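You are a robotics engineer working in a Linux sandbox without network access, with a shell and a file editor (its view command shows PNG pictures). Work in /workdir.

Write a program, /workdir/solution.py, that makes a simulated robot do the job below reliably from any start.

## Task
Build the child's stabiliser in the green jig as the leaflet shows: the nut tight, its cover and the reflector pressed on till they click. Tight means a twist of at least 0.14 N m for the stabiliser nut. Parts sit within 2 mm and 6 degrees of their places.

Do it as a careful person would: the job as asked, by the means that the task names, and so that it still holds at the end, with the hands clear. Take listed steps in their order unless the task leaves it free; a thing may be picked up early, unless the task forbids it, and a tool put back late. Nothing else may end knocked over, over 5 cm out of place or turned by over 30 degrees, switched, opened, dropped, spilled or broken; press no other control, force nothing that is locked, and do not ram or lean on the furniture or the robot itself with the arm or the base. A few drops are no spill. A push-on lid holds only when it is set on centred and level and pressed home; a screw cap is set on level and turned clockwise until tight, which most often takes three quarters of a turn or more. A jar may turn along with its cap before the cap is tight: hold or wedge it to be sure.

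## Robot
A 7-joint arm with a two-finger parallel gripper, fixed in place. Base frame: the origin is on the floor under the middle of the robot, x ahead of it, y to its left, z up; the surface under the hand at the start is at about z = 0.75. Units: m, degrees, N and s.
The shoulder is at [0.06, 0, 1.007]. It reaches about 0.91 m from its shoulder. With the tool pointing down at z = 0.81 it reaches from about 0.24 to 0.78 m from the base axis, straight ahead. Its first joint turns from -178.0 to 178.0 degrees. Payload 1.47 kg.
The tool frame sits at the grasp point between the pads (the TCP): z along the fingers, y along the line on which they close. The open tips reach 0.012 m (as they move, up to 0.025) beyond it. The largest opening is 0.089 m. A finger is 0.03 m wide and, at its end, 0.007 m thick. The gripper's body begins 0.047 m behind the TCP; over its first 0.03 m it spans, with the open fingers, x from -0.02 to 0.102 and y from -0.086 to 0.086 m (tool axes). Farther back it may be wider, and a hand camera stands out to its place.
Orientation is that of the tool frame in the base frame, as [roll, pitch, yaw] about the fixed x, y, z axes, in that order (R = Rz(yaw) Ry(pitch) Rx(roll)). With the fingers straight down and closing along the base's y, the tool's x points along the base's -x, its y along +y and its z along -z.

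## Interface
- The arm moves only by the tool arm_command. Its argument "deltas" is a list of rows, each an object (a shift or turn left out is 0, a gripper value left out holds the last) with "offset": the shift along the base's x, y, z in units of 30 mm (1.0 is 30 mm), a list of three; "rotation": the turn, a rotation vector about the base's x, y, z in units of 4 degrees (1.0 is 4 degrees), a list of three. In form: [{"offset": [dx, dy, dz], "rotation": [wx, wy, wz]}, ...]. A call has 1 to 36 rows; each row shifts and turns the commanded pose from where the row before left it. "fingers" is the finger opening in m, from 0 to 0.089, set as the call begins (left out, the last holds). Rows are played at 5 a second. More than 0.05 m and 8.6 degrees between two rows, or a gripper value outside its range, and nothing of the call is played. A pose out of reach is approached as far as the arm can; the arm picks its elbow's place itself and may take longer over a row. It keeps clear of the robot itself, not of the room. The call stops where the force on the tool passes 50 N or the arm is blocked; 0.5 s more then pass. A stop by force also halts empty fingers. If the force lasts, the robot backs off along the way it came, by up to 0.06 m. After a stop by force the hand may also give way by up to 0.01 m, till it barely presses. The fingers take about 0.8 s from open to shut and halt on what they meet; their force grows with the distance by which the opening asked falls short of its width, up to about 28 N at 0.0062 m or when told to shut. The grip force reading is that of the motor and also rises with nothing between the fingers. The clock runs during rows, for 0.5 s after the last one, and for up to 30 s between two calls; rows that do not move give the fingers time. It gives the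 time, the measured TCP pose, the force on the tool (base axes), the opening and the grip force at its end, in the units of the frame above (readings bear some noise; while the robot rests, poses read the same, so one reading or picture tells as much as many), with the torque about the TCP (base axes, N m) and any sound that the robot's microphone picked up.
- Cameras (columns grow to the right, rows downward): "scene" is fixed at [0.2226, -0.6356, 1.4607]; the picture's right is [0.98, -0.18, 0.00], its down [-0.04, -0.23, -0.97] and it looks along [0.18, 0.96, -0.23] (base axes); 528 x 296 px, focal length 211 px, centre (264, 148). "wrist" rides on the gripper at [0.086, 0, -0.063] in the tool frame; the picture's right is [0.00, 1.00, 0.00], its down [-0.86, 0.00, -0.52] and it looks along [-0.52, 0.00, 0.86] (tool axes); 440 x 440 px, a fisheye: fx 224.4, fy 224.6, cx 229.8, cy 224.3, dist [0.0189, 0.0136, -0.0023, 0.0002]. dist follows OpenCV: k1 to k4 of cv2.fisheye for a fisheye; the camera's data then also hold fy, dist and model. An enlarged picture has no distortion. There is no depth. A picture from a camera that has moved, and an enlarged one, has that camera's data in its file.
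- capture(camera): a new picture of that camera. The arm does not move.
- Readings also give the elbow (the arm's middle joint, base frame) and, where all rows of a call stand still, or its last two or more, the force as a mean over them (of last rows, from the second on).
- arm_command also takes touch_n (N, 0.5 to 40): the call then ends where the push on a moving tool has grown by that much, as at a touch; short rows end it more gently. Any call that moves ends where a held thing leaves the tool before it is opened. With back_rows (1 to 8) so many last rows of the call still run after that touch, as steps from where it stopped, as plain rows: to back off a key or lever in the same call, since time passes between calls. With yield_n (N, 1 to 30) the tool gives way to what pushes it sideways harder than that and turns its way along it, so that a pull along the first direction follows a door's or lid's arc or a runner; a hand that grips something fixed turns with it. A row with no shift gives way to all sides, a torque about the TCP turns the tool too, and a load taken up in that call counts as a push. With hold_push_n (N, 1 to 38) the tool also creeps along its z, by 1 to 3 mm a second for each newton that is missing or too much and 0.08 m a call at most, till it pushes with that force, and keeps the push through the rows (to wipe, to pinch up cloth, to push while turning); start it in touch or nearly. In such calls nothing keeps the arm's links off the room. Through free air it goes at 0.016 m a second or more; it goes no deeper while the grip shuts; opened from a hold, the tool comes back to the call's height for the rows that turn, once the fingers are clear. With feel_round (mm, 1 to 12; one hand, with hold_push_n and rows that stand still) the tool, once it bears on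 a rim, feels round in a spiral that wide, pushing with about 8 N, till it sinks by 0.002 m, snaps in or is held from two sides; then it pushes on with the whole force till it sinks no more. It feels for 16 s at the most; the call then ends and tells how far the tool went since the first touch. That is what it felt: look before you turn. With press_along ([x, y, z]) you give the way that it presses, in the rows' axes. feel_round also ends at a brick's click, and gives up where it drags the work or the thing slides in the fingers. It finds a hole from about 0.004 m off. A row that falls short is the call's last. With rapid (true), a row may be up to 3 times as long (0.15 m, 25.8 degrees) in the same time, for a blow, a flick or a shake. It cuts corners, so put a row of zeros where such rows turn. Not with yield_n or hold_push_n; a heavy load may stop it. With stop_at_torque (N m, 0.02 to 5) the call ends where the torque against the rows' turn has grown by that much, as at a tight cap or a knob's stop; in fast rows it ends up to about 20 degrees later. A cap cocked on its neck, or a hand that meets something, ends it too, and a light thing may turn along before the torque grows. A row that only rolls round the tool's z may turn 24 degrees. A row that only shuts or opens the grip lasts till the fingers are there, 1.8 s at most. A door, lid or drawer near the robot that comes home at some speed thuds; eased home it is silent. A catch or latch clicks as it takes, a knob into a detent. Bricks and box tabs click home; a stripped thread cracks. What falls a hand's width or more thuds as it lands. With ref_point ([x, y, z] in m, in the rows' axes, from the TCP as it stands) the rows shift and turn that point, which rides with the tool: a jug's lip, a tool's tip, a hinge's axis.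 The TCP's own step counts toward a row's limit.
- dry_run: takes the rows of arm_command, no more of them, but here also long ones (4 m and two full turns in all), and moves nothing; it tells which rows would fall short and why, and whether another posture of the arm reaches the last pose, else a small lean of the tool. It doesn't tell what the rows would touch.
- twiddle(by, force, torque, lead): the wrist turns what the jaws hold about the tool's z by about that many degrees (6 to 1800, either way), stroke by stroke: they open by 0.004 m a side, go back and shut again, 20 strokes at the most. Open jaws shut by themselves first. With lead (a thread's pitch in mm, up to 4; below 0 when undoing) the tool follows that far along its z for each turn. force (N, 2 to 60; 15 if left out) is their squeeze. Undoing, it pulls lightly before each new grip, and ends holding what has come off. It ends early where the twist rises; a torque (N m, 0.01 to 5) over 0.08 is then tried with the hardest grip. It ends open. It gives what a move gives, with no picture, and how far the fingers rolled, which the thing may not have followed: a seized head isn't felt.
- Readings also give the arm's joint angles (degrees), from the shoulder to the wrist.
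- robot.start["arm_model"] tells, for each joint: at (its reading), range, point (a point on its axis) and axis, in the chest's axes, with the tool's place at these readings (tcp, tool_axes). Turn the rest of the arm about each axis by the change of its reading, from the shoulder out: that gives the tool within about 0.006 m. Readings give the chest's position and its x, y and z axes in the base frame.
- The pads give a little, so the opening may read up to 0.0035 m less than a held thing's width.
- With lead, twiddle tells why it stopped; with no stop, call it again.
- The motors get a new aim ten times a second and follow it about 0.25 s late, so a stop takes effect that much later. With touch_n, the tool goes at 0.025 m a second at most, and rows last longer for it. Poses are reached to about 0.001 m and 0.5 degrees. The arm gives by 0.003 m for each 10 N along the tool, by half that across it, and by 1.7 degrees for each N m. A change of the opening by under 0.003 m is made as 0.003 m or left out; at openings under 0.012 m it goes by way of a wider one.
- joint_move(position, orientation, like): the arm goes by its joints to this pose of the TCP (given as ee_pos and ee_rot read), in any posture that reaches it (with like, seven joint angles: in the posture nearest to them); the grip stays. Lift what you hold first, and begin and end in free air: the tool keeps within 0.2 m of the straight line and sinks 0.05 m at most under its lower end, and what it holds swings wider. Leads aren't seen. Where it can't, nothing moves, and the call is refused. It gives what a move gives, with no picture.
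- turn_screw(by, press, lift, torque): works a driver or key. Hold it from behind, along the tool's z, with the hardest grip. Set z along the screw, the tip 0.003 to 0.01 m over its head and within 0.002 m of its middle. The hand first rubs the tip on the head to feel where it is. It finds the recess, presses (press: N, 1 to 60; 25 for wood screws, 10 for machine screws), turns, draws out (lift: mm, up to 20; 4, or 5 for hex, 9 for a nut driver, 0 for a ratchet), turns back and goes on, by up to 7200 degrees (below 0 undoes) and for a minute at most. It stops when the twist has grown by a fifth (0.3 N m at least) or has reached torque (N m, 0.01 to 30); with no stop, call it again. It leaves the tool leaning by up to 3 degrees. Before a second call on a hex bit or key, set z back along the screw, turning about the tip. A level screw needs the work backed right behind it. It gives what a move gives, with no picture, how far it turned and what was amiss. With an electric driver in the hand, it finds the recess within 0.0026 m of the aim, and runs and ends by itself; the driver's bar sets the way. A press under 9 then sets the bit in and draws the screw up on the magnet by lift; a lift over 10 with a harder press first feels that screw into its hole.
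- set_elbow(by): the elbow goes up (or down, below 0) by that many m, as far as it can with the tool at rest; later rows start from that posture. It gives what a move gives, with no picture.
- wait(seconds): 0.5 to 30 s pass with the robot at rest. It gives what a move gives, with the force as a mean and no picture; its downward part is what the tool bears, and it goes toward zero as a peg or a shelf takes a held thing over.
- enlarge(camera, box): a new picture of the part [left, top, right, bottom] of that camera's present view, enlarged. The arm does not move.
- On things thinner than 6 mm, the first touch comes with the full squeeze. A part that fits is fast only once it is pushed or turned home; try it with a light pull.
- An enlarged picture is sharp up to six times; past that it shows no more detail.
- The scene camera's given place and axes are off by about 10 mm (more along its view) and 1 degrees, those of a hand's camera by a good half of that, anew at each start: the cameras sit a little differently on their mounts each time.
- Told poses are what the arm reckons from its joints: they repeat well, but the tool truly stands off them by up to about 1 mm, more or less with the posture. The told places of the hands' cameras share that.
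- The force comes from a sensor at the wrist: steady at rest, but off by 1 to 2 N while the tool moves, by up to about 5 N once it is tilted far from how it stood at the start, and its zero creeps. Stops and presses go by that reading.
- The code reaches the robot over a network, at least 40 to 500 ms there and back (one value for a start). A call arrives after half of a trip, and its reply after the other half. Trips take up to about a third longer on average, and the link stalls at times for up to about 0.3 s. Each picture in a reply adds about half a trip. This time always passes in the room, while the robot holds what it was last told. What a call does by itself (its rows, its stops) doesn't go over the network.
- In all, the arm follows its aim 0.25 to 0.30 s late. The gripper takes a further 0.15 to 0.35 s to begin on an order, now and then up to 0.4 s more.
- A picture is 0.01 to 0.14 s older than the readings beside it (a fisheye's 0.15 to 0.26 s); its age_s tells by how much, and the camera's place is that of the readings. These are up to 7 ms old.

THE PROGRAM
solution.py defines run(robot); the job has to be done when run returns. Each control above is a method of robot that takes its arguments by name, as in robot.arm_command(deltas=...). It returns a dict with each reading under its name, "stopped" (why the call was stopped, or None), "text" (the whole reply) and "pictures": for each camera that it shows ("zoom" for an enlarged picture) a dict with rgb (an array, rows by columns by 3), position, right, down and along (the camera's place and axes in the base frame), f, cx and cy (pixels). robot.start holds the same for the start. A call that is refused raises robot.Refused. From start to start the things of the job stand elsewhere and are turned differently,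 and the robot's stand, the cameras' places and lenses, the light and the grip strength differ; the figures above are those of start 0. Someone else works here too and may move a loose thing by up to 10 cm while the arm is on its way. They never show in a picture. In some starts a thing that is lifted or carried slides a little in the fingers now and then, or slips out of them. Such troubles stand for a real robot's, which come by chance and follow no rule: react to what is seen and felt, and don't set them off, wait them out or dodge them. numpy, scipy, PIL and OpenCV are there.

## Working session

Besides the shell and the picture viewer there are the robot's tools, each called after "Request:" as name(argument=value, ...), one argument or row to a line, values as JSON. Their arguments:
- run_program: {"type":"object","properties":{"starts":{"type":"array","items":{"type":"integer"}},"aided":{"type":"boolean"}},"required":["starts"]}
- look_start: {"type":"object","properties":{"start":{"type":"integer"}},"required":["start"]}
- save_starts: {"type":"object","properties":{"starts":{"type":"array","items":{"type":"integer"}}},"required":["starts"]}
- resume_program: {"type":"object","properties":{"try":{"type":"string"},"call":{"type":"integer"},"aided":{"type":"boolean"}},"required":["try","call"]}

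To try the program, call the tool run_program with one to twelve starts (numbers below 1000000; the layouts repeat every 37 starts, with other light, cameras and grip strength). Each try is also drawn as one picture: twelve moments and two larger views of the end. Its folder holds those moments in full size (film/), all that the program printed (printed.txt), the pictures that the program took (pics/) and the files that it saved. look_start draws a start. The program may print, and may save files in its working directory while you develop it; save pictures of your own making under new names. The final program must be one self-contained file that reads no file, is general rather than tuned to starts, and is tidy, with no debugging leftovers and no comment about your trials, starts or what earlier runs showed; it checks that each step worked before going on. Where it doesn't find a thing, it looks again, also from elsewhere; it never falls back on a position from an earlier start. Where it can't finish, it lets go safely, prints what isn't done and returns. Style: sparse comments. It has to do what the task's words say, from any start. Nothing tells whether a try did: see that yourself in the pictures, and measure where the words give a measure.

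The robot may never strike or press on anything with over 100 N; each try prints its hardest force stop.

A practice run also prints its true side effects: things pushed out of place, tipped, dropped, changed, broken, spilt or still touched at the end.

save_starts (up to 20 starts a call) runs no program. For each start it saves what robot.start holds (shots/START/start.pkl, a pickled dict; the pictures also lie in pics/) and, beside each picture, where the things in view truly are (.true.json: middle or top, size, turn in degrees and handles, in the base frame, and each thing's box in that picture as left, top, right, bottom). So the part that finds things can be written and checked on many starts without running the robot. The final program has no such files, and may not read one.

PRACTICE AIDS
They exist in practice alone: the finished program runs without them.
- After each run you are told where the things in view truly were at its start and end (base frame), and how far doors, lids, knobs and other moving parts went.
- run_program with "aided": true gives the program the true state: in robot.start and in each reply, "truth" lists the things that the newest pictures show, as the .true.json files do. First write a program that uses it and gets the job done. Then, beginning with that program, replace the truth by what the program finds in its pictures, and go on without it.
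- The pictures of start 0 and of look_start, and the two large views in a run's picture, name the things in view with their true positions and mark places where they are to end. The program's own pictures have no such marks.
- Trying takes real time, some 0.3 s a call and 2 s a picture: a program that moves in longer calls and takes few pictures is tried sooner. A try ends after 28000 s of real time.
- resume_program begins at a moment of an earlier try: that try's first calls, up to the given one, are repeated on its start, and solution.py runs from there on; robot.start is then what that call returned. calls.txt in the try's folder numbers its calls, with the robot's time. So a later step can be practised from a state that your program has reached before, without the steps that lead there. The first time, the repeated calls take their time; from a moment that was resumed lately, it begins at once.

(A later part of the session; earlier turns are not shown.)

```bash
cd /workdir && cat src/c_things.py src/c_units.py
```

```text
# ---------------------------------------------------------------- the things

# The jig's frame lies on the bench under the socket, with x towards the post.
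PLATE = Box((-42, 168), (-30, 30), (0, 8))
POST = Box((127, 143), (-19, 19), (8, 102))
BOSS_TOP = 18.0
BENCH_FRONT = -121.0
SCREWS = vec((-33, -21, 8), (-33, 21, 8), (159, -21, 8), (159, 21, 8))
JIG_POINTS = np.vstack([Box((-42, 168), (-30, 30), (8, 8)).skin(5), POST.skin(5), drum(20, 8, 13), drum(17, 13, BOSS_TOP)])


def socket_shape(eye):
    return np.vstack([ring(16.9, BOSS_TOP), hexagon(17.6, BOSS_TOP)])


def jig_shape(eye):
    corners = [(-41.7, -29.8, 7.8), (167.6, -29.8, 7.8), (167.6, 29.8, 7.8), (-41.7, 29.8, 7.8)]
    rim = np.vstack([line(corners[k - 1], corners[k], (14, 44)[k % 2]) for k in range(4)])
    foot = facing(rim, eye) * (1, 1, 0, 1, 1, 1)
    edges = np.vstack([socket_shape(eye), facing(rim, eye, 180), foot])
    return edges[~POST.hides(eye, edges[:, :3], 1.0)]


# The leaflet's frame lies in its sheet, at the middle of the lower edge, with y up the page.
SHEET = Box((-213, 213), (-4, 306), (-3, 1))
SHEET_SLOPE = Frame((0, 0, 3.5), turn(60, 0, 0))
LEAFLET_FOOT = Box((-210, 210), (0, 196), (0, 2))
LEAFLET_POINTS = np.vstack([SHEET_SLOPE(Box((-210, 210), (-3, 303), (0, 0)).skin(8)), Box((-210, 210), (160, 196), (2, 2)).skin(10)])


def sheet_shape(eye):
    corners = [(-210, 220, 0), (-210, 0, 0), (210, 0, 0), (210, 220, 0)]
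    edges = np.vstack([line(a, b, 40) for a, b in zip(corners, corners[1:])])
    return np.c_[SHEET_SLOPE(edges[:, :3]), edges[:, 3:] @ SHEET_SLOPE.R.T]


def greenness(view):
    red, yellow, _ = tints(view.smooth)
    return ramp(-red, 0.08, 0.2) * ramp(yellow, 0.0, 0.1)


def spot_jig(view, level):
    """The place of a green plate of the jig's size in a wide picture, which way round unknown."""
    points = ground((*view.eye.p[:2], level + 6), 0, 520, 520, 4.0)
    seen = view.shows(points)
    green = view.sample(greenness(view), view.project(points)) * seen
    bare = view.sample(ramp(tints(view.smooth)[0], 0.03, 0.09), view.project(points)) * seen
    best = (0.0, None)
    for yaw in range(0, 180, 4):
        x, y = np.abs(np.moveaxis(ground((0, 0, 0), -yaw, 132, 132, 4.0)[..., :2], -1, 0))
        inside, around = (x < 100) & (y < 27), (x < 122) & (y < 49) & ((x > 108) | (y > 35))
        score = cv2.filter2D(green, -1, inside / inside.sum()) * cv2.filter2D(bare, -1, around / around.sum())
        if score.max() > best[0]:
            middle = points.reshape(-1, 3)[score.argmax()]
            best = (score.max(), upright((*middle[:2], level), yaw))
    return best[1] if best[0] > 0.45 else None


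def spot_leaflet(view, near, bench_tint, reach, swing):
    """The leaflet's place, searched for round the frame given, or None."""
    red, yellow, light = tints(view.smooth)
    paper = ramp(red + yellow - sum(bench_tint[:2]), -0.12, -0.24) * ramp(red, -0.15, -0.08) * ramp(light - bench_tint[2], -0.5, -0.2)
    edges = sheet_shape(None)
    outward = np.cross(edges[:, 3:], SHEET_SLOPE.R[:, 2])
    scores, frames = [], [near]
    for step, turn_step in ((10, 3.0), (3, 1.0)):
        best, shifts = (0.0, frames[-1]), grid_of(reach, step)
        for angle in np.arange(-swing, swing + 0.1, turn_step):
            frame = frames[-1] * upright((0, 0, 0), angle)
            inner, outer = (view.sample(paper, view.project(frame(edges[::2, :3] + side * outward[::2]) + shifts[:, None]))
                            for side in (-step - 3, step + 3))
            score = (inner * (1 - outer)).mean(1)
            if score.max() > best[0]:
                best = (score.max(), frame.moved(shifts[score.argmax()]))
        scores.append(best[0])
        frames.append(best[1])
        reach, swing = 12, 3
    return fit([view], sheet_shape, frames[-1], (4, 4, 0, 0, 0, 1.5), (4, 2))[0] if max(scores) > 0.4 else None
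# A part's frame lies at the foot of its axis.
def bolt_shape(eye):
    head = hexagon(16.9, 6.4)
    head = head[~Box((-5, 5), (-5, 5), (6.4, 65)).hides(eye, head[:, :3])]
    return np.vstack([head, circles(eye, (4.0, 65, 90), (4.85, 64.1, 0)), flanks(4.9, 42, 62, eye)])


def washer_shape(eye):
    """The chamfers can be told from the rims only from the side."""
    if eye[2] > 0.93 * norm(eye):
        return circles(eye, (12.4, 2.3, 90), (5.5, 2.3, 90))
    return circles(eye, (12.0, 2.5, 90), (12.47, 1.9, 30), (12.47, 0.35, 0), (5.72, 2.5, 90), (5.33, 2.1, 150), (5.33, 0.35, 180))


def bush_shape(eye):
    return np.vstack([circles(eye, (5.28, 33.4, 135), (5.86, 34, 90), (7.1, 34, 90), (7.55, 33.5, 45), (7.55, 0.45, 0)), flanks(7.5, 8, 32, eye)])


def wheel_shape(eye):
    rim = ring(46.95, 21.0, 96)
    return np.vstack([ring(7.8, 32.8), ring(14.7, 33.0), rim[~Box((-14, 14), (-14, 14), (0, 33)).hides(eye, rim[:, :3])]])


def nut_shape(eye):
    return np.vstack([hexagon(16.9, 8.4), facing(hexagon(16.9, 0), eye), ring(5.3, 8.4, 32)])


def cover_shape(eye):
    return np.vstack([circles(eye, (11.95, 15.2, 180), (12.75, 0.4, 0)), flanks(12.85, 1, 13, eye)])


def reflector_shape(eye):
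    return circles(eye, (8.92, 15, 90), (10.62, 12.1, 32), (11.5, 11.65, 0), (11.5, 5.05, 0))


# The leg's frame lies under its bolt hole, with x towards the slot.
LEG_BEND = [(0, 0), (65, 0), (99, 36), (152, 36)]
REFLECTOR_HOLE = 42.0


def leg_shape(eye):
    edges = [ring(5.35, 4, 32), ring(2.8, 4, 16, x=REFLECTOR_HOLE), ring(12.9, 4, 24, 90, 270), ring(12.9, 40, 24, -90, 90, 152)]
    for (x0, z0), (x1, z1) in zip(LEG_BEND, LEG_BEND[1:]):
        edges += [line((x0, y, z0 + 4), (x1, y, z1 + 4), 16) for y in (-12.9, 12.9)]
    return np.vstack(edges)


LEG_BOXES = [Box((-13, 66), (-13, 13), (0, 4)), Box((97, 165), (-13, 13), (36, 40)),
             Box((0, 50), (-13, 13), (0, 4), Frame((65, 0, 0), turn(0, -46.6, 0)))]
LEG_REST = [Box((-8, 152), (-22, 22), (-20, -12)), Box((8, 32), (-22, 22), (-12, 0)), Box((122, 150), (-22, 22), (-12, 36))]
PEG_BOARD = [Box((-25, 25), (-25, 25), (-20, -10)), Box((-3, 3), (-3, 3), (-10, 4))]


class Kind:
    """A sort of part, made of drums or boxes; a period of 60 makes the first drum a hexagon. The fingers
    close to width round the point grip, and their lowest corner stays above low. It counts as seen when
    a picture shows the share bar of its outline."""

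    def __init__(self, name, stuffs, from_above, bar, width, grip, low, drums=(), boxes=(), bore=(0, 0), rims=(), period=0, two_way=False):
        self.name, self.stuffs, self.from_above, self.bar = name, stuffs, from_above, bar
        self.width, self.grip, self.low = width, vec(*grip), low
        self.drums, self.slabs, self.bore, self.period, self.two_way = drums, boxes, bore, period, two_way
        self.boxes = list(boxes) + [Box((-r, r), (-r, r), z) for r, *z in drums]
        self.body = np.vstack([box.skin() for box in boxes] + [drum(*size) for size in drums])
        self.middle = (self.body.min(0) + self.body.max(0)) / 2
        self.size = np.ptp(self.body, axis=0).max() / 2
        self.round = drums[period == 60:]
        edges = [ring(r, z, min(int(4 * r), 90)) for r, z in rims or [(r, z) for r, *ends in self.round for z in ends]]
        edges += [ring(bore[0], z, int(4 * bore[0])) for z in (0, bore[1])]
        if period == 60:
            radius, _, top = drums[0]
            edges += [hexagon(radius * 3 ** 0.5, z)[::2] for z in (0, top)]
            edges += [line(corner, corner + UP * top, 4) for corner in ring(radius, 0, 6)[:, :3]]
        if boxes:
            edges += [from_above(None), from_above(None) - (0, 0, 4, 0, 0, 0)]
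        self.edges = np.vstack(edges)

    def contains(self, points):
        r, z = np.hypot(points[..., 0], points[..., 1]), points[..., 2]
        inside = [(r < radius - (0.2, 1.4)[(radius, low, high) not in self.round]) & (z > low - 0.01) & (z < high + 0.01)
                  for radius, low, high in self.drums] + [box.distance(points) < -0.2 for box in self.slabs]
        return np.any(inside, 0) & ~((r < self.bore[0] + 0.1) & (z < self.bore[1] + 0.1))

    def outline(self, eye):
        """All the edges that the eye sees."""
        edges = np.vstack([self.edges] + [flanks(r, low, high, eye, int((high - low) / 2)) for r, low, high in self.round])
        way = (eye - self.middle) / norm(eye - self.middle)
        return edges[~self.contains(edges[:, None, :3] + np.geomspace(0.7, 2 * self.size, 16)[:, None] * way).any(1)]

    def shape(self, eye):
        """From above, only the edges that show best."""
        away = eye - self.grip
        return self.from_above(eye) if away[2] > 0.3 * norm(away) else self.outline(eye)


BOLT = Kind("bolt", ["steel", "tinted"], bolt_shape, 0.6, 10, (0, 0, 52), 34, [(9.8, 0, 6.4), (5, 6.4, 65)], period=60)
WASHER = Kind("washer", ["steel", "tinted"], washer_shape, 0.55, 25, (0, 0, 2.5), -2, [(12.5, 0, 2.5)], bore=(5.4, 2.5), two_way=True)
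BUSH = Kind("bush", ["brass"], bush_shape, 0.55, 15, (0, 0, 24), 10, [(7.5, 0, 34)], bore=(5.3, 34), two_way=True)
WHEEL = Kind("wheel", ["pink"], wheel_shape, 0.55, 30, (0, 0, 28), 21, [(58, 0, 21), (15, 21, 33)], bore=(7.8, 33))
# Between hub and rim the wheel is sunk.
RECESS, RECESS_FLOOR = 44.0, 13.8
WHEEL.body = np.vstack([WHEEL.body[norm(WHEEL.body[:, :2]) > RECESS], drum(15, RECESS_FLOOR, 33), ring(RECESS, 21, 120)[:, :3],
                        *(ring(r, RECESS_FLOOR, int(r))[:, :3] for r in (22, 30, 38))])
LEG = Kind("leg", ["steel"], leg_shape, 0.4, 26, (58, 0, 2), -7, boxes=LEG_BOXES, period=360)
LEG.body = np.vstack([LEG.body[LEG.body[:, 0] > 0], drum(13, 0, 4)])
NUT = Kind("nut", ["steel", "tinted"], nut_shape, 0.62, 17, (0, 0, 5.5), 1.6, [(9.8, 0, 8.4)], bore=(5.3, 8.4), period=60, two_way=True)
COVER = Kind("cover", ["black", "steel"], cover_shape, 0.7, 26, (0, 0, 9), 2, [(12.9, 0, 15), (1, 15, 18)], bore=(10.5, 14))
REFLECTOR = Kind("reflector", ["orange", "black", "steel"], reflector_shape, 0.7, 23, (0, 0, 10), 6, [(2.6, 0, 5), (11.5, 5, 12.2), (9.5, 12.2, 14.8)],
                 rims=[(2.5, 0), (11.5, 5.05), (11.5, 11.65), (10.62, 12.1), (8.92, 15)])


class Part:
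    def __init__(self, kind, frame, fallen=False):
        self.kind, self.frame, self.fallen = kind, frame, fallen

    @property
    def middle(self):
        return self.frame(self.kind.middle)

    def points(self):
        return self.frame(self.kind.body)


def colours(view, bench_tint, boxes):
    """Maps of how well each pixel of an enlarged picture shows each stuff, and of what is in sight."""
    red, yellow, light = (tint - bench for tint, bench in zip(tints(view.smooth), bench_tint))
    grey = ramp(red + yellow, -0.13, -0.25) * ramp(red, -0.36, -0.27) * ramp(red, 0.05, -0.03)
    maps = {"steel": grey * ramp(light, -0.85, -0.45), "black": grey * ramp(light, -0.25, -0.5),
            "pink": ramp(red, 0.1, 0.25) * ramp(yellow, -0.2, -0.35), "orange": ramp(red, 0.02, 0.1) * ramp(yellow, 0.26, 0.4),
            "brass": ramp(yellow, 0.15, 0.35) * ramp(red, 0.4, 0.3), "dark": ramp(light, -0.7, -1.3),
            "tinted": ramp(yellow, -0.08, -0.16) * ramp(red, 0.4, 0.28) * ramp(red, -0.42, -0.33) * ramp(light, -0.9, -0.6),
            "green": greenness(view), "bench": ramp(np.abs(red + yellow), 0.2, 0.1) * ramp(np.abs(red), 0.12, 0.07) * ramp(light, -1.1, -0.8)}
    maps.update({"no " + name: 1 - shade for name, shade in maps.items()})
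    pixels = np.dstack(np.meshgrid(*[np.arange(2.0, size, 4) for size in view.rgb.shape[1::-1]]))
    in_sight = cv2.erode(view.shows(view.eye.p + view.ray(pixels) * 2000, boxes, 3.0).astype(np.float32), np.ones((3, 3)))
    return maps, cv2.resize(in_sight, view.rgb.shape[1::-1])


def rings(z, *radii):
    return np.vstack([ring(r, z, 10)[:, :3] for r in radii])


def bars(x0, x1, y, z0, z1=None):
    return np.vstack([line((x0, side, z0), (x1, side, z0 if z1 is None else z1), 6)[:, :3] for side in (-y, y)])


# The stuffs that show above the spot where a part stands; the leg's spot lies under its flat end.
MARKS = {
    BOLT: [("steel", rings(65, 2)), ("steel", rings(6.4, 7)), ("no steel", rings(6, 14)), ("no steel", rings(65, 9))],
    WASHER: [("steel", rings(2.5, 7.5, 10.5)), ("no steel", rings(2.5, 3.5)), ("no steel", rings(2.5, 15.5))],
    BUSH: [("brass", rings(34, 6.3)), ("dark", rings(34, 3)), ("no dark", rings(34, 6.8)), ("no brass", rings(34, 11))],
    WHEEL: [("pink", rings(33, 11)), ("pink", rings(21, 44)), ("steel", rings(21, 52)), ("no pink", rings(21, 52))],
    LEG: [("steel", bars(-45, 15, 8, 4)), ("steel", bars(45, 110, 9, 40)), ("steel", bars(15, 49, 7, 4, 40)),
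          ("no steel", bars(-50, 15, 18, 4)), ("no steel", bars(50, 110, 18, 40)),
          ("no steel", bars(66, 102, 1, 40)), ("no steel", rings(4, 2) - (50, 0, 0))],
    NUT: [("steel", rings(8.4, 7)), ("no steel", rings(8.4, 3)), ("no steel", rings(8.4, 12))],
    COVER: [("black", rings(16, 4, 9)), ("no black", rings(12, 17))],
    REFLECTOR: [("orange", rings(15, 3, 8)), ("no orange", rings(15, 13))],
}


# The leans at which a part stays on level ground.
RESTS = {BOLT: (0, 94), WASHER: (0,), BUSH: (0, 90), WHEEL: (0,), LEG: (), NUT: (0, 90), COVER: (0, 90, 180), REFLECTOR: (0, 29, 180)}


class Sight:
    """An enlarged picture sorted into stuffs."""

    def __init__(self, view, bench_tint, boxes):
        self.view = view
        self.maps, self.in_sight = colours(view, bench_tint, boxes)

    def read(self, stuff, points):
        """How much of the stuff shows at the points, and whether they are in sight."""
        pixels = self.view.project(points)
        return self.view.sample(self.maps[stuff], pixels), self.view.sample(self.in_sight, pixels)

    def beside(self, known, margin):
        """A map of what is in sight and not among the known points."""
        image = self.in_sight.copy()
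        radii = np.clip(margin * self.view.focal[0] / norm(known - self.view.eye.p), 1, 40).astype(int).tolist()
        for pixel, radius in zip(np.clip(self.view.project(known), -999, 999).astype(int).tolist(), radii):
            cv2.circle(image, pixel, radius, 0, -1)
        return image

    def evidence(self, kind, known):
        """A map that is 1 where the part's stuff shows, -1 on plain ground and 0 on known things."""
        free = self.beside(known, 4)
        own = np.max([self.maps[stuff] * (self.in_sight if stuff in ("pink", "orange") else free) for stuff in kind.stuffs], 0)
        plain = np.max([self.maps[stuff] for stuff in ("bench", "green", "pink") if stuff not in kind.stuffs], 0)
        return (own - plain * (1 - own) * self.in_sight).astype(np.float32)

    def likeness(self, marks, spots, R):
        score, sure = np.ones(len(spots)), np.ones(len(spots))
        for stuff, points in marks:
            shade, seen = self.read(stuff, spots[:, None] + points @ R.T)
            score *= (shade * seen).sum(1) / (seen.sum(1) + 1e-6)
            sure = np.minimum(sure, ramp(seen.mean(1), 0.5, 0.9))
        return score, sure


def spot_parts(sights, kind, spots):
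    """Scores and frames of the likeliest places of an upright part among the spots."""
    stuff, points = MARKS[kind][0]
    probe, headings, origin = (UP * 4, range(0, 360, 4), (-50, 0, 0)) if kind is LEG else (points[0], (0,), (0, 0, 0))
    hints = [sight.read(stuff, spots + probe) for sight in sights]
    near = spots[sum(shade * seen for shade, seen in hints) > 0.3 * sum(seen for _, seen in hints) + 0.1][:30000]
    found = []
    for heading in headings if len(near) else ():
        scores, sure = np.moveaxis([sight.likeness(MARKS[kind], near, turn(0, 0, heading)) for sight in sights], 1, 0)
        score = (scores * sure).sum(0) / np.maximum(sure.sum(0), 1)
        for _ in range(5):
            best = score.argmax()
            if score[best] > 0.15:
                found.append((score[best], upright(near[best], heading) * Frame(origin)))
            score[norm(near - near[best]) < 15] = 0
    return sorted(found, key=lambda find: -find[0])


def blobs(sight, kind, known, level):
    """The places, at about that level, of patches that may be the part, and whether they are of its main stuff."""
    view, alike = sight.view, sight.evidence(kind, known) > 0.5
    for k, image in enumerate([alike & (sight.maps[stuff] > 0.5) for stuff in kind.stuffs] + [alike]):
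        patches = cv2.morphologyEx(image.astype(np.uint8), cv2.MORPH_OPEN, np.ones((3, 3)))
        _, _, stats, middles = cv2.connectedComponentsWithStats(cv2.morphologyEx(patches, cv2.MORPH_CLOSE, np.ones((5, 5))))
        for (_, _, wide, high, area), way in zip(stats[1:], view.ray(middles[1:])):
            point = view.eye.p + way * (level - view.eye.p[2]) / way[2]
            scale = view.scale(point)
            if area / scale ** 2 > 5 * kind.size and max(wide, high) / scale < 2.7 * kind.size + 4:
                yield point, k == 0


def attitudes(kind):
    """The turns in which a part may have come to lie."""
    if kind is LEG:
        return np.array([turn(0, 0, yaw) @ turn(0, pitch, 0) @ turn(roll, 0, 0)
                         for yaw, pitch, roll in product(range(0, 360, 5), range(-28, 29, 7), (0, 18, -18, 90, -90, 180))])
    lowest = 0.5 if kind is WHEEL else -0.3 if kind is BOLT else -0.1 if kind.two_way else -1
    leans = np.degrees(np.arccos(np.linspace(1, lowest, int(min(0.75 * kind.size ** 2, 600) * (1 - lowest)))))
    return np.array([turn(0, 0, 137.5 * k) @ turn(0, lean, 0) @ turn(0, 0, roll)
                     for k, lean in enumerate(leans) for roll in range(0, 60, 20 if kind is NUT else 60)])


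def shader(sights, kind, known):
    """A function that tells how much points in space look like the part, in the mean of the views."""
    maps = [(sight.view, sight.evidence(kind, known)) for sight in sights]
    return lambda points: np.mean([view.sample(image, view.project(points[None])) for view, image in maps], 0)[0]


def rough_poses(shade, kind, guess, level):
    """For each patch of space near the guess that looks like the part in all views, the frames that fill it best."""
    step, reach = 1.2 + kind.size / 30, kind.size + 22
    corner = vec(*guess[:2] - reach - 2 * kind.size, level - 2 * kind.size)
    shape = ((vec(*guess[:2] + reach + 2 * kind.size, level + 120 + 2 * kind.size) - corner) / step).astype(int)
    cells = corner + step * np.indices(shape).reshape(3, -1).T
    inside = (np.abs(cells - vec(*guess[:2], level + 60)) < (reach + kind.size, reach + kind.size, 64)).all(1)
    volume = np.full(len(cells), -1, np.float32)
    volume[inside] = np.concatenate([shade(chunk) for chunk in np.array_split(cells[inside], 40)])
    cells = cells[(volume > 0.55) & (norm((cells - guess)[:, :2]) < reach) & (cells[:, 2] > level)]
    strides, centre, turns = (shape[1] * shape[2], shape[2], 1), kind.body.mean(0), attitudes(kind)
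    bodies = np.round((kind.body[::len(kind.body) // 60 + 1] - centre) @ turns.transpose(0, 2, 1) / step).astype(int) @ strides
    for _ in range(3):
        if len(cells) < 10:
            return
        crowd = cKDTree(cells).query_ball_point(cells, min(kind.size, 12), return_length=True)
        middle = cells[np.argmax(crowd * np.exp(-(2 * norm((cells - guess)[:, :2]) / reach) ** 2))]
        for _ in range(6):
            middle = cells[norm(cells - middle) < 1.3 * kind.size].mean(0)
        cells = cells[norm(cells - middle) > 1.2 * kind.size]
        places = middle + cube_of(kind.size / 4 - 3, step)
        indices = np.round((places - corner) / step).astype(int) @ strides
        fills = np.array([volume[indices[:, None] + body].mean(1) for body in bodies]) - norm(places - middle) / kind.size / 10
        yield [Frame(places[fills[k].argmax()] - turns[k] @ centre, turns[k]) for k in np.argsort(-fills.max(1))[:200]]


def resting_poses(views, shade, kind, guess, boxes, floor):
    """For each way in which the part can rest on level ground, the frame near the guess that suits the views best."""
    spots = floor(guess + grid_of(kind.size / 2 + 22, 1.0))
    for lean in RESTS[kind]:
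        turns = [turn(0, 0, yaw) @ turn(0, lean, 0) for yaw in (range(0, 360, 8) if lean % 180 else range(0, kind.period or 1, 8))]
        frames = [Frame(guess - R @ kind.middle * (1, 1, 0) - UP * (kind.body @ R[2]).min(), R) for R in turns]
        shifts = spots - guess
        fills = np.mean([shade(point + shifts) for frame in frames[::9] for point in frame(kind.body[::len(kind.body) // 20])], 0)
        shifts = shifts[fills > 0.6 * fills.max()]
        if len(shifts):
            yield rank(views, kind.outline, frames, shifts, boxes, 0.6, 0.3)[0]


def find_pose(sights, kind, guess, known, boxes, floor):
    """The frame of a part that lies anyhow near the guess, from several views, and the share of its outline found."""
    views, shade = [sight.view for sight in sights], shader(sights, kind, known)
    fits, spin = [(0.0, 0.0, None)], 15 * bool(kind.period)

    def lens_agrees(sight, frame):
        front = frame.local(sight.view.eye.p)[2] > 10
        orange = sight.read("orange", frame(rings(14 if front else 5, 4, 8)))[0].mean()
        return orange if front else 1 - orange

    def judge(frame, slack, axes, bonus=1.0):
        frame, support = max((fit(views, kind.outline, frame, slack, reaches, boxes, axes)
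                              for reaches in ((2.5, 1.5, 1.0, 0.6, 0.4), (0.8, 0.6, 0.5, 0.4))), key=lambda f: f[1])
        points = frame(kind.body)
        merit = (support - 0.25) * sum(len(view.outline(kind.outline, frame, boxes)) for view in views) * (0.6 + shade(points).mean())
        height = (points - floor(points))[:, 2].min()
        borne = ramp(height, -12, -5) * ramp(min(height, cKDTree(known).query(points)[0].min()), 35, 22)
        borne *= ramp(max(view.shows(points, boxes[:1]).mean() for view in views), 0.6, 0.9)
        if kind is REFLECTOR:
            merit *= 0.2 + np.mean([lens_agrees(sight, frame) for sight in sights])
        fits.append((merit * bonus * borne, support * borne, frame))

    for frame in resting_poses(views, shade, kind, guess, boxes, floor):
        judge(frame, (3, 3, 0.15, 0, 0, 8 * bool(kind.period or frame.lean % 180 > 1)), np.eye(3), 1.25)
        judge(frame, (3, 3, 3, 10, 10, spin), frame.R)
    for frames in rough_poses(shade, kind, guess, floor(guess - 1000)[2]):
        if max(fits, key=lambda f: f[0])[1] > 0.65:
            break
        face_up, face_down = [], []
        for frame in rank(views, kind.outline, frames, cube_of(6, 1.2), boxes, 0.8, 0.3):
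            tried = face_down if frame.lean > 110 else face_up
            if len(tried) < 8 and all(norm(turn_of(frame.R @ other.R.T)) > 12 if kind is LEG else frame.R[:, 2] @ other.R[:, 2] < 0.985
                                      for other in tried):
                tried.append(frame)
                judge(frame, (3, 3, 3, 10, 10, spin), frame.R)
    _, support, frame = max(fits, key=lambda f: f[0])
    if support and kind.two_way and frame.lean > 90:
        frame = frame * Frame(2 * kind.middle, turn(0, 180, 0))
    if support > 0.3 and frame.lean < 45:
        frame, support = max((frame, support), fit(views, kind.shape, frame, (1, 1, 1, 4, 4, spin / 5), (0.8, 0.5, 0.3), boxes, frame.R), key=lambda f: f[1])
    return frame, support and support * ramp(np.percentile(shade(frame(0.8 * kind.body + 0.2 * kind.middle)), 85), -0.1, 0.3)
```

```bash
cd /workdir && cat src/d_site.py src/e_find.py
```

```text
# ---------------------------------------------------------------- the workplace

class Site:
    """What stands where, and how the hand gets round it."""

    def __init__(self, robot):
        self.arm = Arm(robot)
        self.camera = Camera(self.arm)
        self.level = 750.0
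        self.jig = self.leaflet = self.bench_tint = None
        self.loose = []
        self.built = []
        self.stands = []
        self.clutter = self.bulk = np.zeros((0, 3))

    # -- keeping clear

    def screens(self):
        """What may hide a loose part."""
        boxes = [box.at(part.frame) for part in self.built if part.kind is not WHEEL for box in part.kind.boxes]
        return [SHEET.at(self.leaflet * SHEET_SLOPE), POST.at(self.jig)] + boxes

    def obstacles(self, without=()):
        points = [self.leaflet(LEAFLET_POINTS), self.jig(JIG_POINTS), self.bulk] + [box.skin() for box in self.stands]
        return np.vstack(points + [part.points() for part in self.loose + self.built if part not in without])

    def clearance(self, tool, gap, points, load=()):
        """The least distance, up to 25, from the hand and what it holds to the points and the bench."""
        middles, halves = half_hand(round(gap))
        heights = tool(middles)[:, 2] - halves @ np.abs(tool.R[2]) - self.level
        heights[:2] += 10
        least = min(25, heights.min(), norm(points - self.arm.wrist_point(tool)).min(initial=200) - 65)
        local = tool.local(points)
        near = local[(np.abs(local - (23, 0, -138)) < (105, 105, 185)).all(1)]
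        near[:, 1] = np.abs(near[:, 1])
        least = box_distance(near[:, None], middles, halves).min(initial=least)
        for box in load:
            height = tool(box.frame(box.middle))[2] - box.half @ np.abs(tool.R[2] @ box.frame.R) - self.level
            least = min(height, box.distance(local).min(initial=least))
        return least

    def peril(self, tool, box):
        """Grows with the chance that a thing which slips here rolls off the bench."""
        _, inward, height = self.jig.local(tool(box.frame(box.middle)))
        scatter = 12 + max(height - 35, 0)
        return scatter / (scatter + max(inward - BENCH_FRONT, 0))

    def route(self, start, goal, load, points):
        """A way to the goal that rises only where something is in the way, or None. A load is kept low and away from the edge."""
        arm, ends, step = self.arm, [start, goal], 20 if load else 26
        room = [self.clearance(end, arm.gap, points, load) - 1.5 for end in ends]

        def free(pose):
            need = [r + 0.2 * norm((pose.p - end.p)[:2]) + 0.3 * norm(turn_of(pose.R @ end.R.T)) for r, end in zip(room, ends)]
            if min(norm((pose.p - end.p)[:2]) for end in ends) < 1:
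                need = [n - np.clip(r - 2, 0, 14) for n, r in zip(need, room)]
            return (arm.reaches(pose, 16) or any(norm((pose.p - end.p)[:2]) < 30 and abs(wrap(pose.yaw - end.yaw)) < 30 for end in ends)) \
                and self.clearance(pose, arm.gap, points, load) > min(14, *need)

        def lifted(pose, z):
            return pose if any(pose is end and z == end.p[2] for end in ends) else arm.pulled_in(pose.moved(UP * (z - pose.p[2])))

        def lowest(pose):
            floor = min(end.p[2] for end in ends) if load and pose not in ends else pose.p[2]
            return next((z for z in np.arange(floor, self.level + 450, 7) if pose in ends or free(lifted(pose, z))), np.inf)

        ways = []
        for front in (np.inf, 0, -30, -50, -70) if load else (np.inf, 0, -50):
            stops = [start] + [end.moved(self.jig.R[:, 1] * (front - self.jig.local(end.p)[1]))
                               for end in ends if self.jig.local(end.p)[1] > front + 10] + [goal]
            track = [start] + [pose for a, b in zip(stops, stops[1:]) for pose in arm.between(a, b, step)]
            heights, k = np.array([lowest(pose) for pose in track]), np.arange(len(track))
            heights = (heights - 1.5 * step * np.maximum(np.abs(k - k[:, None]) - 1, 0)).max(1)
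            for extra in (0, 15, 40, 80) if np.isfinite(heights).all() else ():
                stops = [start] + [lifted(pose, z + extra) for pose, z in zip(track, heights)] + [goal]
                way = [pose for a, b in zip(stops, stops[1:]) for pose in arm.between(a, b, step + 1, 8.3)]
                if all(free(pose) for pose in way):
                    ways.append((sum(self.peril(pose, load[0]) if load else 4 for pose in way) + (not load) * max(pose.p[2] for pose in way), way))
                    break
        return min(ways, key=lambda way: way[0])[1] if ways else None

    def way_out(self, end, load, points):
        """The poses of a short move from the end to where the hand has room to rise."""
        arm = self.arm
        need = min(self.clearance(end, arm.gap, points, load) - 1.5, 4)
        for length, swing, rise, heading in product((0, 25, 50, 80, 120), (0, 25, -25, 50, -50), (20, 0, 60), range(0, 360, 30)):
            out = arm.pulled_in(Frame(upright(end.p, heading)(length, 0, rise), turn(0, 0, swing) @ end.R))
            if (length or not heading) and arm.reaches(out, 16) \
                    and all(self.clearance(arm.pulled_in(out.moved(UP * up)), arm.gap, points, load) > 16 for up in range(0, 300, 20)):
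                way = arm.between(end, out, 8, 4)
                if all(self.clearance(pose, arm.gap, points, load) > need for pose in way):
                    return [end] + way
        raise Trouble("the hand is hemmed in")

    def way_to(self, goal, load=()):
        points = np.vstack([self.obstacles(), self.clutter])
        if self.clearance(goal, self.arm.gap, points, load) < -0.5:
            raise Trouble("something is in the hand's way")
        way = self.route(self.arm.tool, goal, load, points)
        if way:
            return way
        first, last = (self.way_out(end, load, points) for end in (self.arm.tool, goal))
        way = self.route(first[-1], last[-1], load, points)
        if not way:
            raise Trouble("there is no free way for the hand")
        return first[1:] + way + last[-2::-1]

    def go(self, goal, load=()):
        arm = self.arm
        if not load and arm.tangled():
            arm.shift(UP * max(5, self.level + 330 - arm.tool.p[2]))
            self.swing_over(self.jig(0, -60, 0))
        way = self.way_to(goal, load)
        rows = 7 if max(tool_angles(pose)[1] for pose in way) > 40 else 34
        for k in range(0, len(way), rows):
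            arm.raise_elbow()
            if not arm.follow(way[k:k + rows]):
                break
        if norm(arm.tool.p - goal.p) + norm(turn_of(arm.tool.R @ goal.R.T)) > 8 or arm.reply["stopped"]:
            raise Trouble("the move ended early")

    def viewpoint(self, point, height, aside=(0, 0, 0)):
        """A pose from which the camera looks down on the point."""
        arm, mount, points = self.arm, self.camera.mount, self.obstacles()
        over, options = upright(point + UP * height + aside, bearing(point - arm.shoulder)), []
        for pull, side, roll, tilt in product(range(0, 281, 35), (0, 60, -60), range(-135, 136, 30), (0, 15, 30)):
            eye = over(-pull, side, 0)
            R = tool_frame(eye, over.yaw - roll, tilt).R
            tool = Frame(eye - R @ mount.p, R)
            sight = tool.R.T @ (point - eye)
            off_best = np.degrees(np.arccos(sight @ turn(0, -16, 0)[:, 2] / norm(sight)))
            if off_best < 32 and arm.reaches(tool):
                options.append((pull + 2 * abs(side) + 3 * off_best + 0.3 * abs(arm.wrist_roll(tool) - arm.wrist_roll(arm.tool)), len(options), eye, tool))
        for screens in (self.screens(), self.screens()[:1]):
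            for _, _, eye, tool in sorted(options):
                if not any(box.hides(eye, point, 8) for box in screens) and self.clearance(tool, arm.gap, points) > 20:
                    return tool
        raise Trouble("there is no place to look from")

    # -- finding the jig

    def find_jig(self):
        arm, camera = self.arm, self.camera
        arm.shift(UP * max(5, self.level + 370 - arm.tool.p[2]), fingers=OPEN / 1000)
        first = np.clip(bearing(arm.tool.p - arm.shoulder), -60, 60)
        headings = sorted(np.arange(-100, 101, 40), key=lambda h: abs(h - first))
        for heading in [first] + headings:
            self.swing_over(upright(arm.shoulder, heading)(420, 0, 0))
            plate = spot_jig(camera.wide(), self.level)
            if plate is None:
                continue
            self.swing_over(plate.p)
            wide = camera.wide()
            plate = spot_jig(wide, self.level)
            if plate is None:
                continue
            view = camera.close(plate.p, 125)
            ways = [search(view, jig_shape, spins(plate * upright((-63 * side, 0, 0), 90 - 90 * side), range(-4, 5)), grid_of(12, 1))
                    for side in (1, -1)]
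            sockets = [fit([view], socket_shape, way, (3, 3, 5, 0, 0, 2), (2, 1))[1] for way in ways]
            self.jig = fit([view], jig_shape, ways[int(np.argmax(sockets))], (3, 3, 5, 0, 0, 2), (2, 1))[0]
            if max(sockets) > 0.5:
                self.read_bench(wide)
                self.find_leaflet(wide)
                return
        raise Trouble("the jig was not found")

    def swing_over(self, point):
        out = point - self.arm.shoulder
        spot = upright((*self.arm.shoulder[:2], self.level + 360), bearing(out))(np.clip(np.hypot(*out[:2]) - 60, 340, 520), 0, 0)
        self.arm.swing_to(tool_frame(spot, bearing(out), 20))
        self.arm.rest()

    def read_bench(self, view):
        strip = ground(self.jig(0, -60, 0), self.jig.yaw, 180, 25, 5)
        self.bench_tint = np.median(np.array(tints(view.sample(view.smooth, view.project(strip))))[:, view.shows(strip)], axis=1)

    def find_leaflet(self, view):
        self.leaflet = spot_leaflet(view, self.leaflet or self.jig * upright((60, 120, 0)), self.bench_tint, 130, 27)
        if self.leaflet is None:
            raise Trouble("the leaflet was not found")

    def calibrate(self):
        """Finds the jig's place and the camera's mount error together, from views all round."""
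        views, points = [], self.obstacles()
        stations = [(60, 10, (30, -50, 210), 125), (120, 0, (0, -30, 160), 70), (180, 28, (10, 0, 170), 70),
                    (180, 0, (0, 0, 135), 60), (180, -18, (20, -10, 200), 125), (235, 0, (0, -10, 140), 60),
                    (-50, 0, (-20, -30, 170), 70), (0, 20, (-40, -30, 170), 70)]
        poses = [(tool_frame(self.jig(place), self.jig.yaw + yaw, tilt), radius) for yaw, tilt, place, radius in stations]
        for tool, radius in sorted(poses, key=lambda pose: self.arm.wrist_roll(pose[0])):
            if self.arm.reaches(tool) and self.clearance(tool, self.arm.gap, points) > 22:
                self.go(tool)
                views.append(self.camera.close(self.jig(radius - 55, 0, 12), radius))
        if len(views) < 4:
            raise Trouble("too few views of the jig")
        seen = []
        for view in views:
            way = search(view, jig_shape, spins(self.jig, range(-2, 3)), grid_of(20, 0.8))
            seen.append(fit([view], jig_shape, way, (3, 3, 6, 1, 1, 2), (2.5, 1.2, 0.6))[0])

        def unpack(x):
            return (self.jig.moved(x[:3]) * upright((0, 0, 0), x[3]), Frame(x[4:7], turn(*x[7:])))

        x = np.zeros(10)
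        for reach in (1.0, 0.6, 0.4, 0.3):
            pairs = [match(view, jig_shape, way, reach) for view, way in zip(views, seen)]

            def misses(x):
                jig, error = unpack(x)
                return np.concatenate([softened(miss(jig, view.told * error), reach) * weight
                                       for view, (miss, weight) in zip(views, pairs)] + [x[4:7] / 20, x[7:] / 3])

            x = least_squares(misses, x, method="lm").x
            jig, error = unpack(x)
            for view in views:
                view.eye = view.told * error
            seen = [fit([view], jig_shape, jig, (0.4, 0.4, 0.4, 0, 0, 0), (0.6,))[0] for view in views]
        self.jig, self.camera.error, self.level = jig, error, jig.p[2]
        self.leaflet = self.leaflet.moved(UP * (self.level - self.leaflet.p[2]))
        if np.median([norm(way.p - jig.p) for way in seen]) > 0.8:
            raise Trouble("the views of the jig do not agree")


# ---------------------------------------------------------------- finding the parts

STATIONS = [(-380, 40), (-270, 190), (-250, 10), (-110, -10), (30, -30), (170, -30), (300, -10), (450, 0), (380, 150)]
FAR_STATIONS = [(560, -20), (540, 150), (-480, 0), (-440, 220)]
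STANDS = {WASHER: PEG_BOARD, LEG: LEG_REST}
STAND_HEIGHT = 20.0


class Finder(Site):
    def __init__(self, robot):
        super().__init__(robot)
        self.last_seen = {}
        self.bare = np.zeros((0, 4))
        self.looks = 0
        self.finds = []

    def on_ground(self, points):
        """The points put down on the bench or on what stands there."""
        points = points * (1, 1, 0) + UP * self.level
        heights = self.level + 8 * (PLATE.at(self.jig).distance(points + UP) < 0)
        for wheel in (part.frame.p for part in self.built if part.kind is WHEEL):
            away = norm((points - wheel)[..., :2])
            heights = np.where(away < 56, wheel[2] + np.where(away < RECESS, RECESS_FLOOR, 21), heights)
        return points + UP * (heights - self.level)[..., None]

    def on_stand(self, part):
        return part.kind in STANDS and part.frame.lean < 8 and abs(part.frame.p[2] - self.level - STAND_HEIGHT) < 4 \
            and PLATE.at(self.jig).distance(part.frame.p) > 25

    def note(self, part):
        self.loose.append(part)
        if self.on_stand(part):
            self.stands += [box.at(part.frame) for box in STANDS[part.kind]]

    def forget(self, part):
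        self.loose.remove(part)
        self.last_seen[part.kind] = part.middle

    def known(self):
        """Points on the parts whose places are known, of the wheel only on its tyre."""
        return np.vstack([self.jig(SCREWS)] + [part.frame(part.kind.body[(part.kind is not WHEEL) | (norm(part.kind.body[:, :2]) > 46)])
                                               for part in self.loose + self.built])

    def sight(self, view):
        return Sight(view, self.bench_tint, self.screens())

    def look_from(self, point, height, aside, radius):
        """A picture of the point from above and a shift aside, or None where the hand cannot get."""
        try:
            self.go(self.viewpoint(point, height, aside))
        except Trouble:
            return None
        return self.camera.close(point, radius)

    def look_round(self, point, radius):
        """Pictures of the point from three sides."""
        self.looks += 1
        asides = [upright((0, 0, 0), self.jig.yaw + 120 * k + 50 * self.looks)(70, 0, 0) for k in range(3)]
        return [view for view in (self.look_from(point, 115 + 1.25 * radius, aside, radius) for aside in asides) if view]

    def look_at(self, part, margin=9):
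        return self.camera.close(part.middle, part.kind.size * 1.1 + margin)

    def survey(self, wanted):
        """Looks over the whole bench and lists the loose parts that stand as they are meant to."""
        self.arm.fingers(OPEN)
        views = []
        for station in sorted(STATIONS, reverse=self.jig.local(self.arm.tool.p)[0] > 30):
            views.append(self.look_from(self.jig(*station, 0), 330, np.zeros(3), 175))
            if station[0] == 30 and views[-1]:
                self.find_leaflet(self.camera.wide())
        views = [view for view in views if view]
        if len(views) < 4:
            raise Trouble("too few views of the bench")
        self.leaflet = fit(views, sheet_shape, self.leaflet, (6, 6, 0, 0, 0, 1.5), (8, 4, 2, 1))[0]
        sights = [self.sight(view) for view in views]
        finds = {part: score for kind in dict.fromkeys(wanted) for score, part in self.detect(sights, kind)}
        # From afar, an upturned reflector looks like the cover.
        doubtful = {part for part, score in finds.items() if score < 0.5 or part.kind is COVER}
        for _ in range(4):
            self.take_stock(sorted(finds, key=lambda part: (wanted.index(part.kind), -finds[part])), wanted, sights)
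            try:
                for part in [part for part in self.loose if part in doubtful]:
                    self.measure(part)
                    doubtful.remove(part)
                return
            except Trouble:
                finds = {other: score for other, score in finds.items() if other.kind is not part.kind or norm(other.middle - part.middle) > 20}

    def detect(self, sights, kind):
        spots = ground(self.jig(0, 72, 0), self.jig.yaw, 540, 197, 3 if kind.size > 40 else 1.5)
        found = spot_parts(sights, kind, self.on_ground(spots))
        if kind in STANDS:
            found += [(score * 1.4, frame) for score, frame in spot_parts(sights, kind, spots + UP * STAND_HEIGHT)]
        return [(score, Part(kind, frame)) for score, frame in found]

    def take_stock(self, parts, wanted, sights):
        """Notes the likeliest of the parts, as many as are wanted and no two at one place."""
        self.loose = []
        for part in parts:
            if sum(other.kind is part.kind for other in self.loose) < wanted.count(part.kind) \
                    and all(norm((part.middle - other.middle)[:2]) > (20 if other.kind is part.kind else 12) for other in self.loose + self.built):
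                self.note(part)
        self.map_bench(sights)

    def map_bench(self, sights):
        """Notes how wide the bench is bare at each spot, and what else lies about; big things count as tall."""
        step, self.bulk = 3.0, np.zeros((0, 3))
        known, spots = self.obstacles(), ground(self.jig(0, 90, 0), self.jig.yaw, 540, 215, step)

        def shows_bench(points):
            return np.max([np.prod(sight.read("bench", points), 0) for sight in sights], 0) > 0.5

        def apart(points, others):
            return cKDTree(others[:, :2]).query(points[..., :2])[0]

        bare = cv2.medianBlur(shows_bench(spots).astype(np.uint8), 3)
        under_parts = apart(spots, np.vstack([self.jig.p] + [part.points() for part in self.loose])) < 10
        self.bare = np.dstack([spots, cv2.distanceTransform(bare | under_parts, cv2.DIST_L2, 5) * step])[::3, ::3].reshape(-1, 4)
        clutter, bulk = [], [self.bulk]
        for sight in sights:
            strange = sight.view.sample(sight.beside(known, 10) * sight.maps["no bench"].astype(np.float32), sight.view.project(spots)) > 0.5
            strange &= (self.jig.local(spots)[..., 1] > BENCH_FRONT + 30) & (LEAFLET_FOOT.at(self.leaflet).distance(spots) > 8)
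            _, patches, stats, _ = cv2.connectedComponentsWithStats(cv2.morphologyEx(strange.astype(np.uint8), cv2.MORPH_OPEN, np.ones((4, 4))))
            clutter.append(((patches > 0) & (bare == 0))[::2, ::2])
            big = spots[::2, ::2][((patches > 0) & (stats[patches, 4] * step ** 2 > 2500))[::2, ::2]]
            for height in (20, 50, 80) if len(big) else ():
                points = big + (sight.view.eye.p - big) * height / (sight.view.eye.p[2] - self.level)
                bulk.append(points[~shows_bench(points[None])[0]])
        self.clutter = spots[::2, ::2][np.any(clutter, 0)] + UP * 12
        self.bulk = np.unique(np.round(np.vstack(bulk) / 6), axis=0) * 6

    def free_spots(self, kind):
        """Bare spots well away from other things, the assembly and the bench's edge; the roomy and near ones first."""
        spots, local = self.bare[:, :3], self.jig.local(self.bare[:, :3])
        room = np.minimum(self.bare[:, 3], cKDTree(self.obstacles()[:, :2]).query(spots[:, :2])[0]) - min(kind.size, 45)
        away = norm((spots - self.arm.shoulder)[:, :2])
        cost = norm(spots - self.arm.tool.p) - 12 * np.minimum(room, 45) + 4 * np.maximum(-40 - local[:, 1], 0)
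        cost[(room < 5) | (local[:, 1] < BENCH_FRONT + 50) | (norm(local[:, :2]) < 100 + kind.size) | (away < 330) | (away > 640)] = np.inf
        chosen = []
        while len(chosen) < 6 and np.isfinite(cost.min()):
            chosen.append(spots[cost.argmin()])
            cost[norm(spots - chosen[-1]) < 45] = np.inf
        return chosen

    def seek(self, kind):
        """Looks for a part however it lies, first where it was last seen and then all over the bench.
        A find that has led nowhere before counts for less."""
        self.arm.fingers(OPEN)
        near = self.last_seen.get(kind, self.jig.p) * (1, 1, 0) + UP * self.level
        finds = [(0.33, None)]
        for spot in self.suspects(kind, near):
            part, support = self.locate(kind, spot)
            if part:
                before = sum(norm(part.middle - find) < 6 for find in self.finds)
                finds.append((support - min(0.06 * before, max(0, support - 0.36)), part))
                if finds[-1][0] > (0.4 if kind is WHEEL else 0.5):
                    break
        _, part = max(finds, key=lambda find: find[0])
        if part:
            self.finds.append(part.middle)
            self.note(part)
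        return part

    def suspects(self, kind, near):
        """Goes from view to view and gives each new spot at which something of the part's colour shows."""
        stations = sorted((self.jig(*station, 0) for station in STATIONS + FAR_STATIONS), key=lambda station: norm(station - near))
        tried = []
        for place in [near] * 3 + stations:
            self.looks += 1
            view = self.look_from(place, 330, upright((0, 0, 0), 137 * self.looks)(70, 0, 0), 175)
            spots = blobs(self.sight(view), kind, self.known(), self.level + 8) if view else ()
            spots = [(norm(spot - near) - 150 * main, spot) for spot, main in spots] + [(60, near)] * (kind in self.last_seen)
            for _, spot in sorted(spots, key=lambda spot: spot[0]):
                if self.jig.local(spot)[1] > BENCH_FRONT - 10 and norm((spot - self.arm.shoulder)[:2]) < 900 \
                        and norm(spot - place) < 180 and all(norm(spot - other) > 20 for other in tried):
                    tried.append(spot)
                    yield self.on_ground(spot)

    def locate(self, kind, spot):
        sights = [self.sight(view) for view in self.look_round(spot + UP * 10, kind.size * 1.2 + 30)]
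        frame, support = find_pose(sights, kind, spot, self.known(), self.screens(), self.on_ground) if len(sights) > 1 else (None, 0)
        return frame and Part(kind, frame, fallen=True), support

    def measure(self, part):
        """Takes a close look at a loose part, to find exactly where it is; gives the picture."""
        kind, screens = part.kind, self.screens()
        self.go(self.viewpoint(part.middle + UP * 5, 170))
        view = self.look_at(part, 24 if part.fallen else 18)
        frames, angles = [part.frame], (0,)

        def best_of(frames):
            starts = [search(view, kind.shape, spins(frame, angles, frame(kind.middle)), grid_of(5, 0.3), screens) for frame in frames]
            fits = [fit([view], kind.shape, frame, (2, 2, 0.3, 0, 0, 3 * bool(kind.period)), boxes=screens) for frame in starts]
            return max(fits, key=lambda f: f[1], default=(None, 0))

        if not part.fallen:
            spots = ground(part.middle, 0, 16 + kind.size / 3, 16 + kind.size / 3, 1.0)
            spots = spots * (1, 1, 0) + UP * (self.level + STAND_HEIGHT) if self.on_stand(part) else self.on_ground(spots)
            frames += [frame for _, frame in spot_parts([self.sight(view)], kind, spots)[:1]]
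            angles = {0: (0,), 60: range(0, 60, 4), 360: range(-9, 10)}[kind.period]
        frame, support = best_of(frames)
        if support < (0.33 if part.fallen else kind.bar):
            self.forget(part)
            if part.fallen:  # it may have rolled on
                frame, support = best_of(resting_poses([view], shader([self.sight(view)], kind, self.known()), kind, part.middle, screens, self.on_ground))
            if support < kind.bar:
                raise Trouble(f"the {kind.name} is not where it seemed to be")
            self.note(part)
        part.frame = frame
        return view
```

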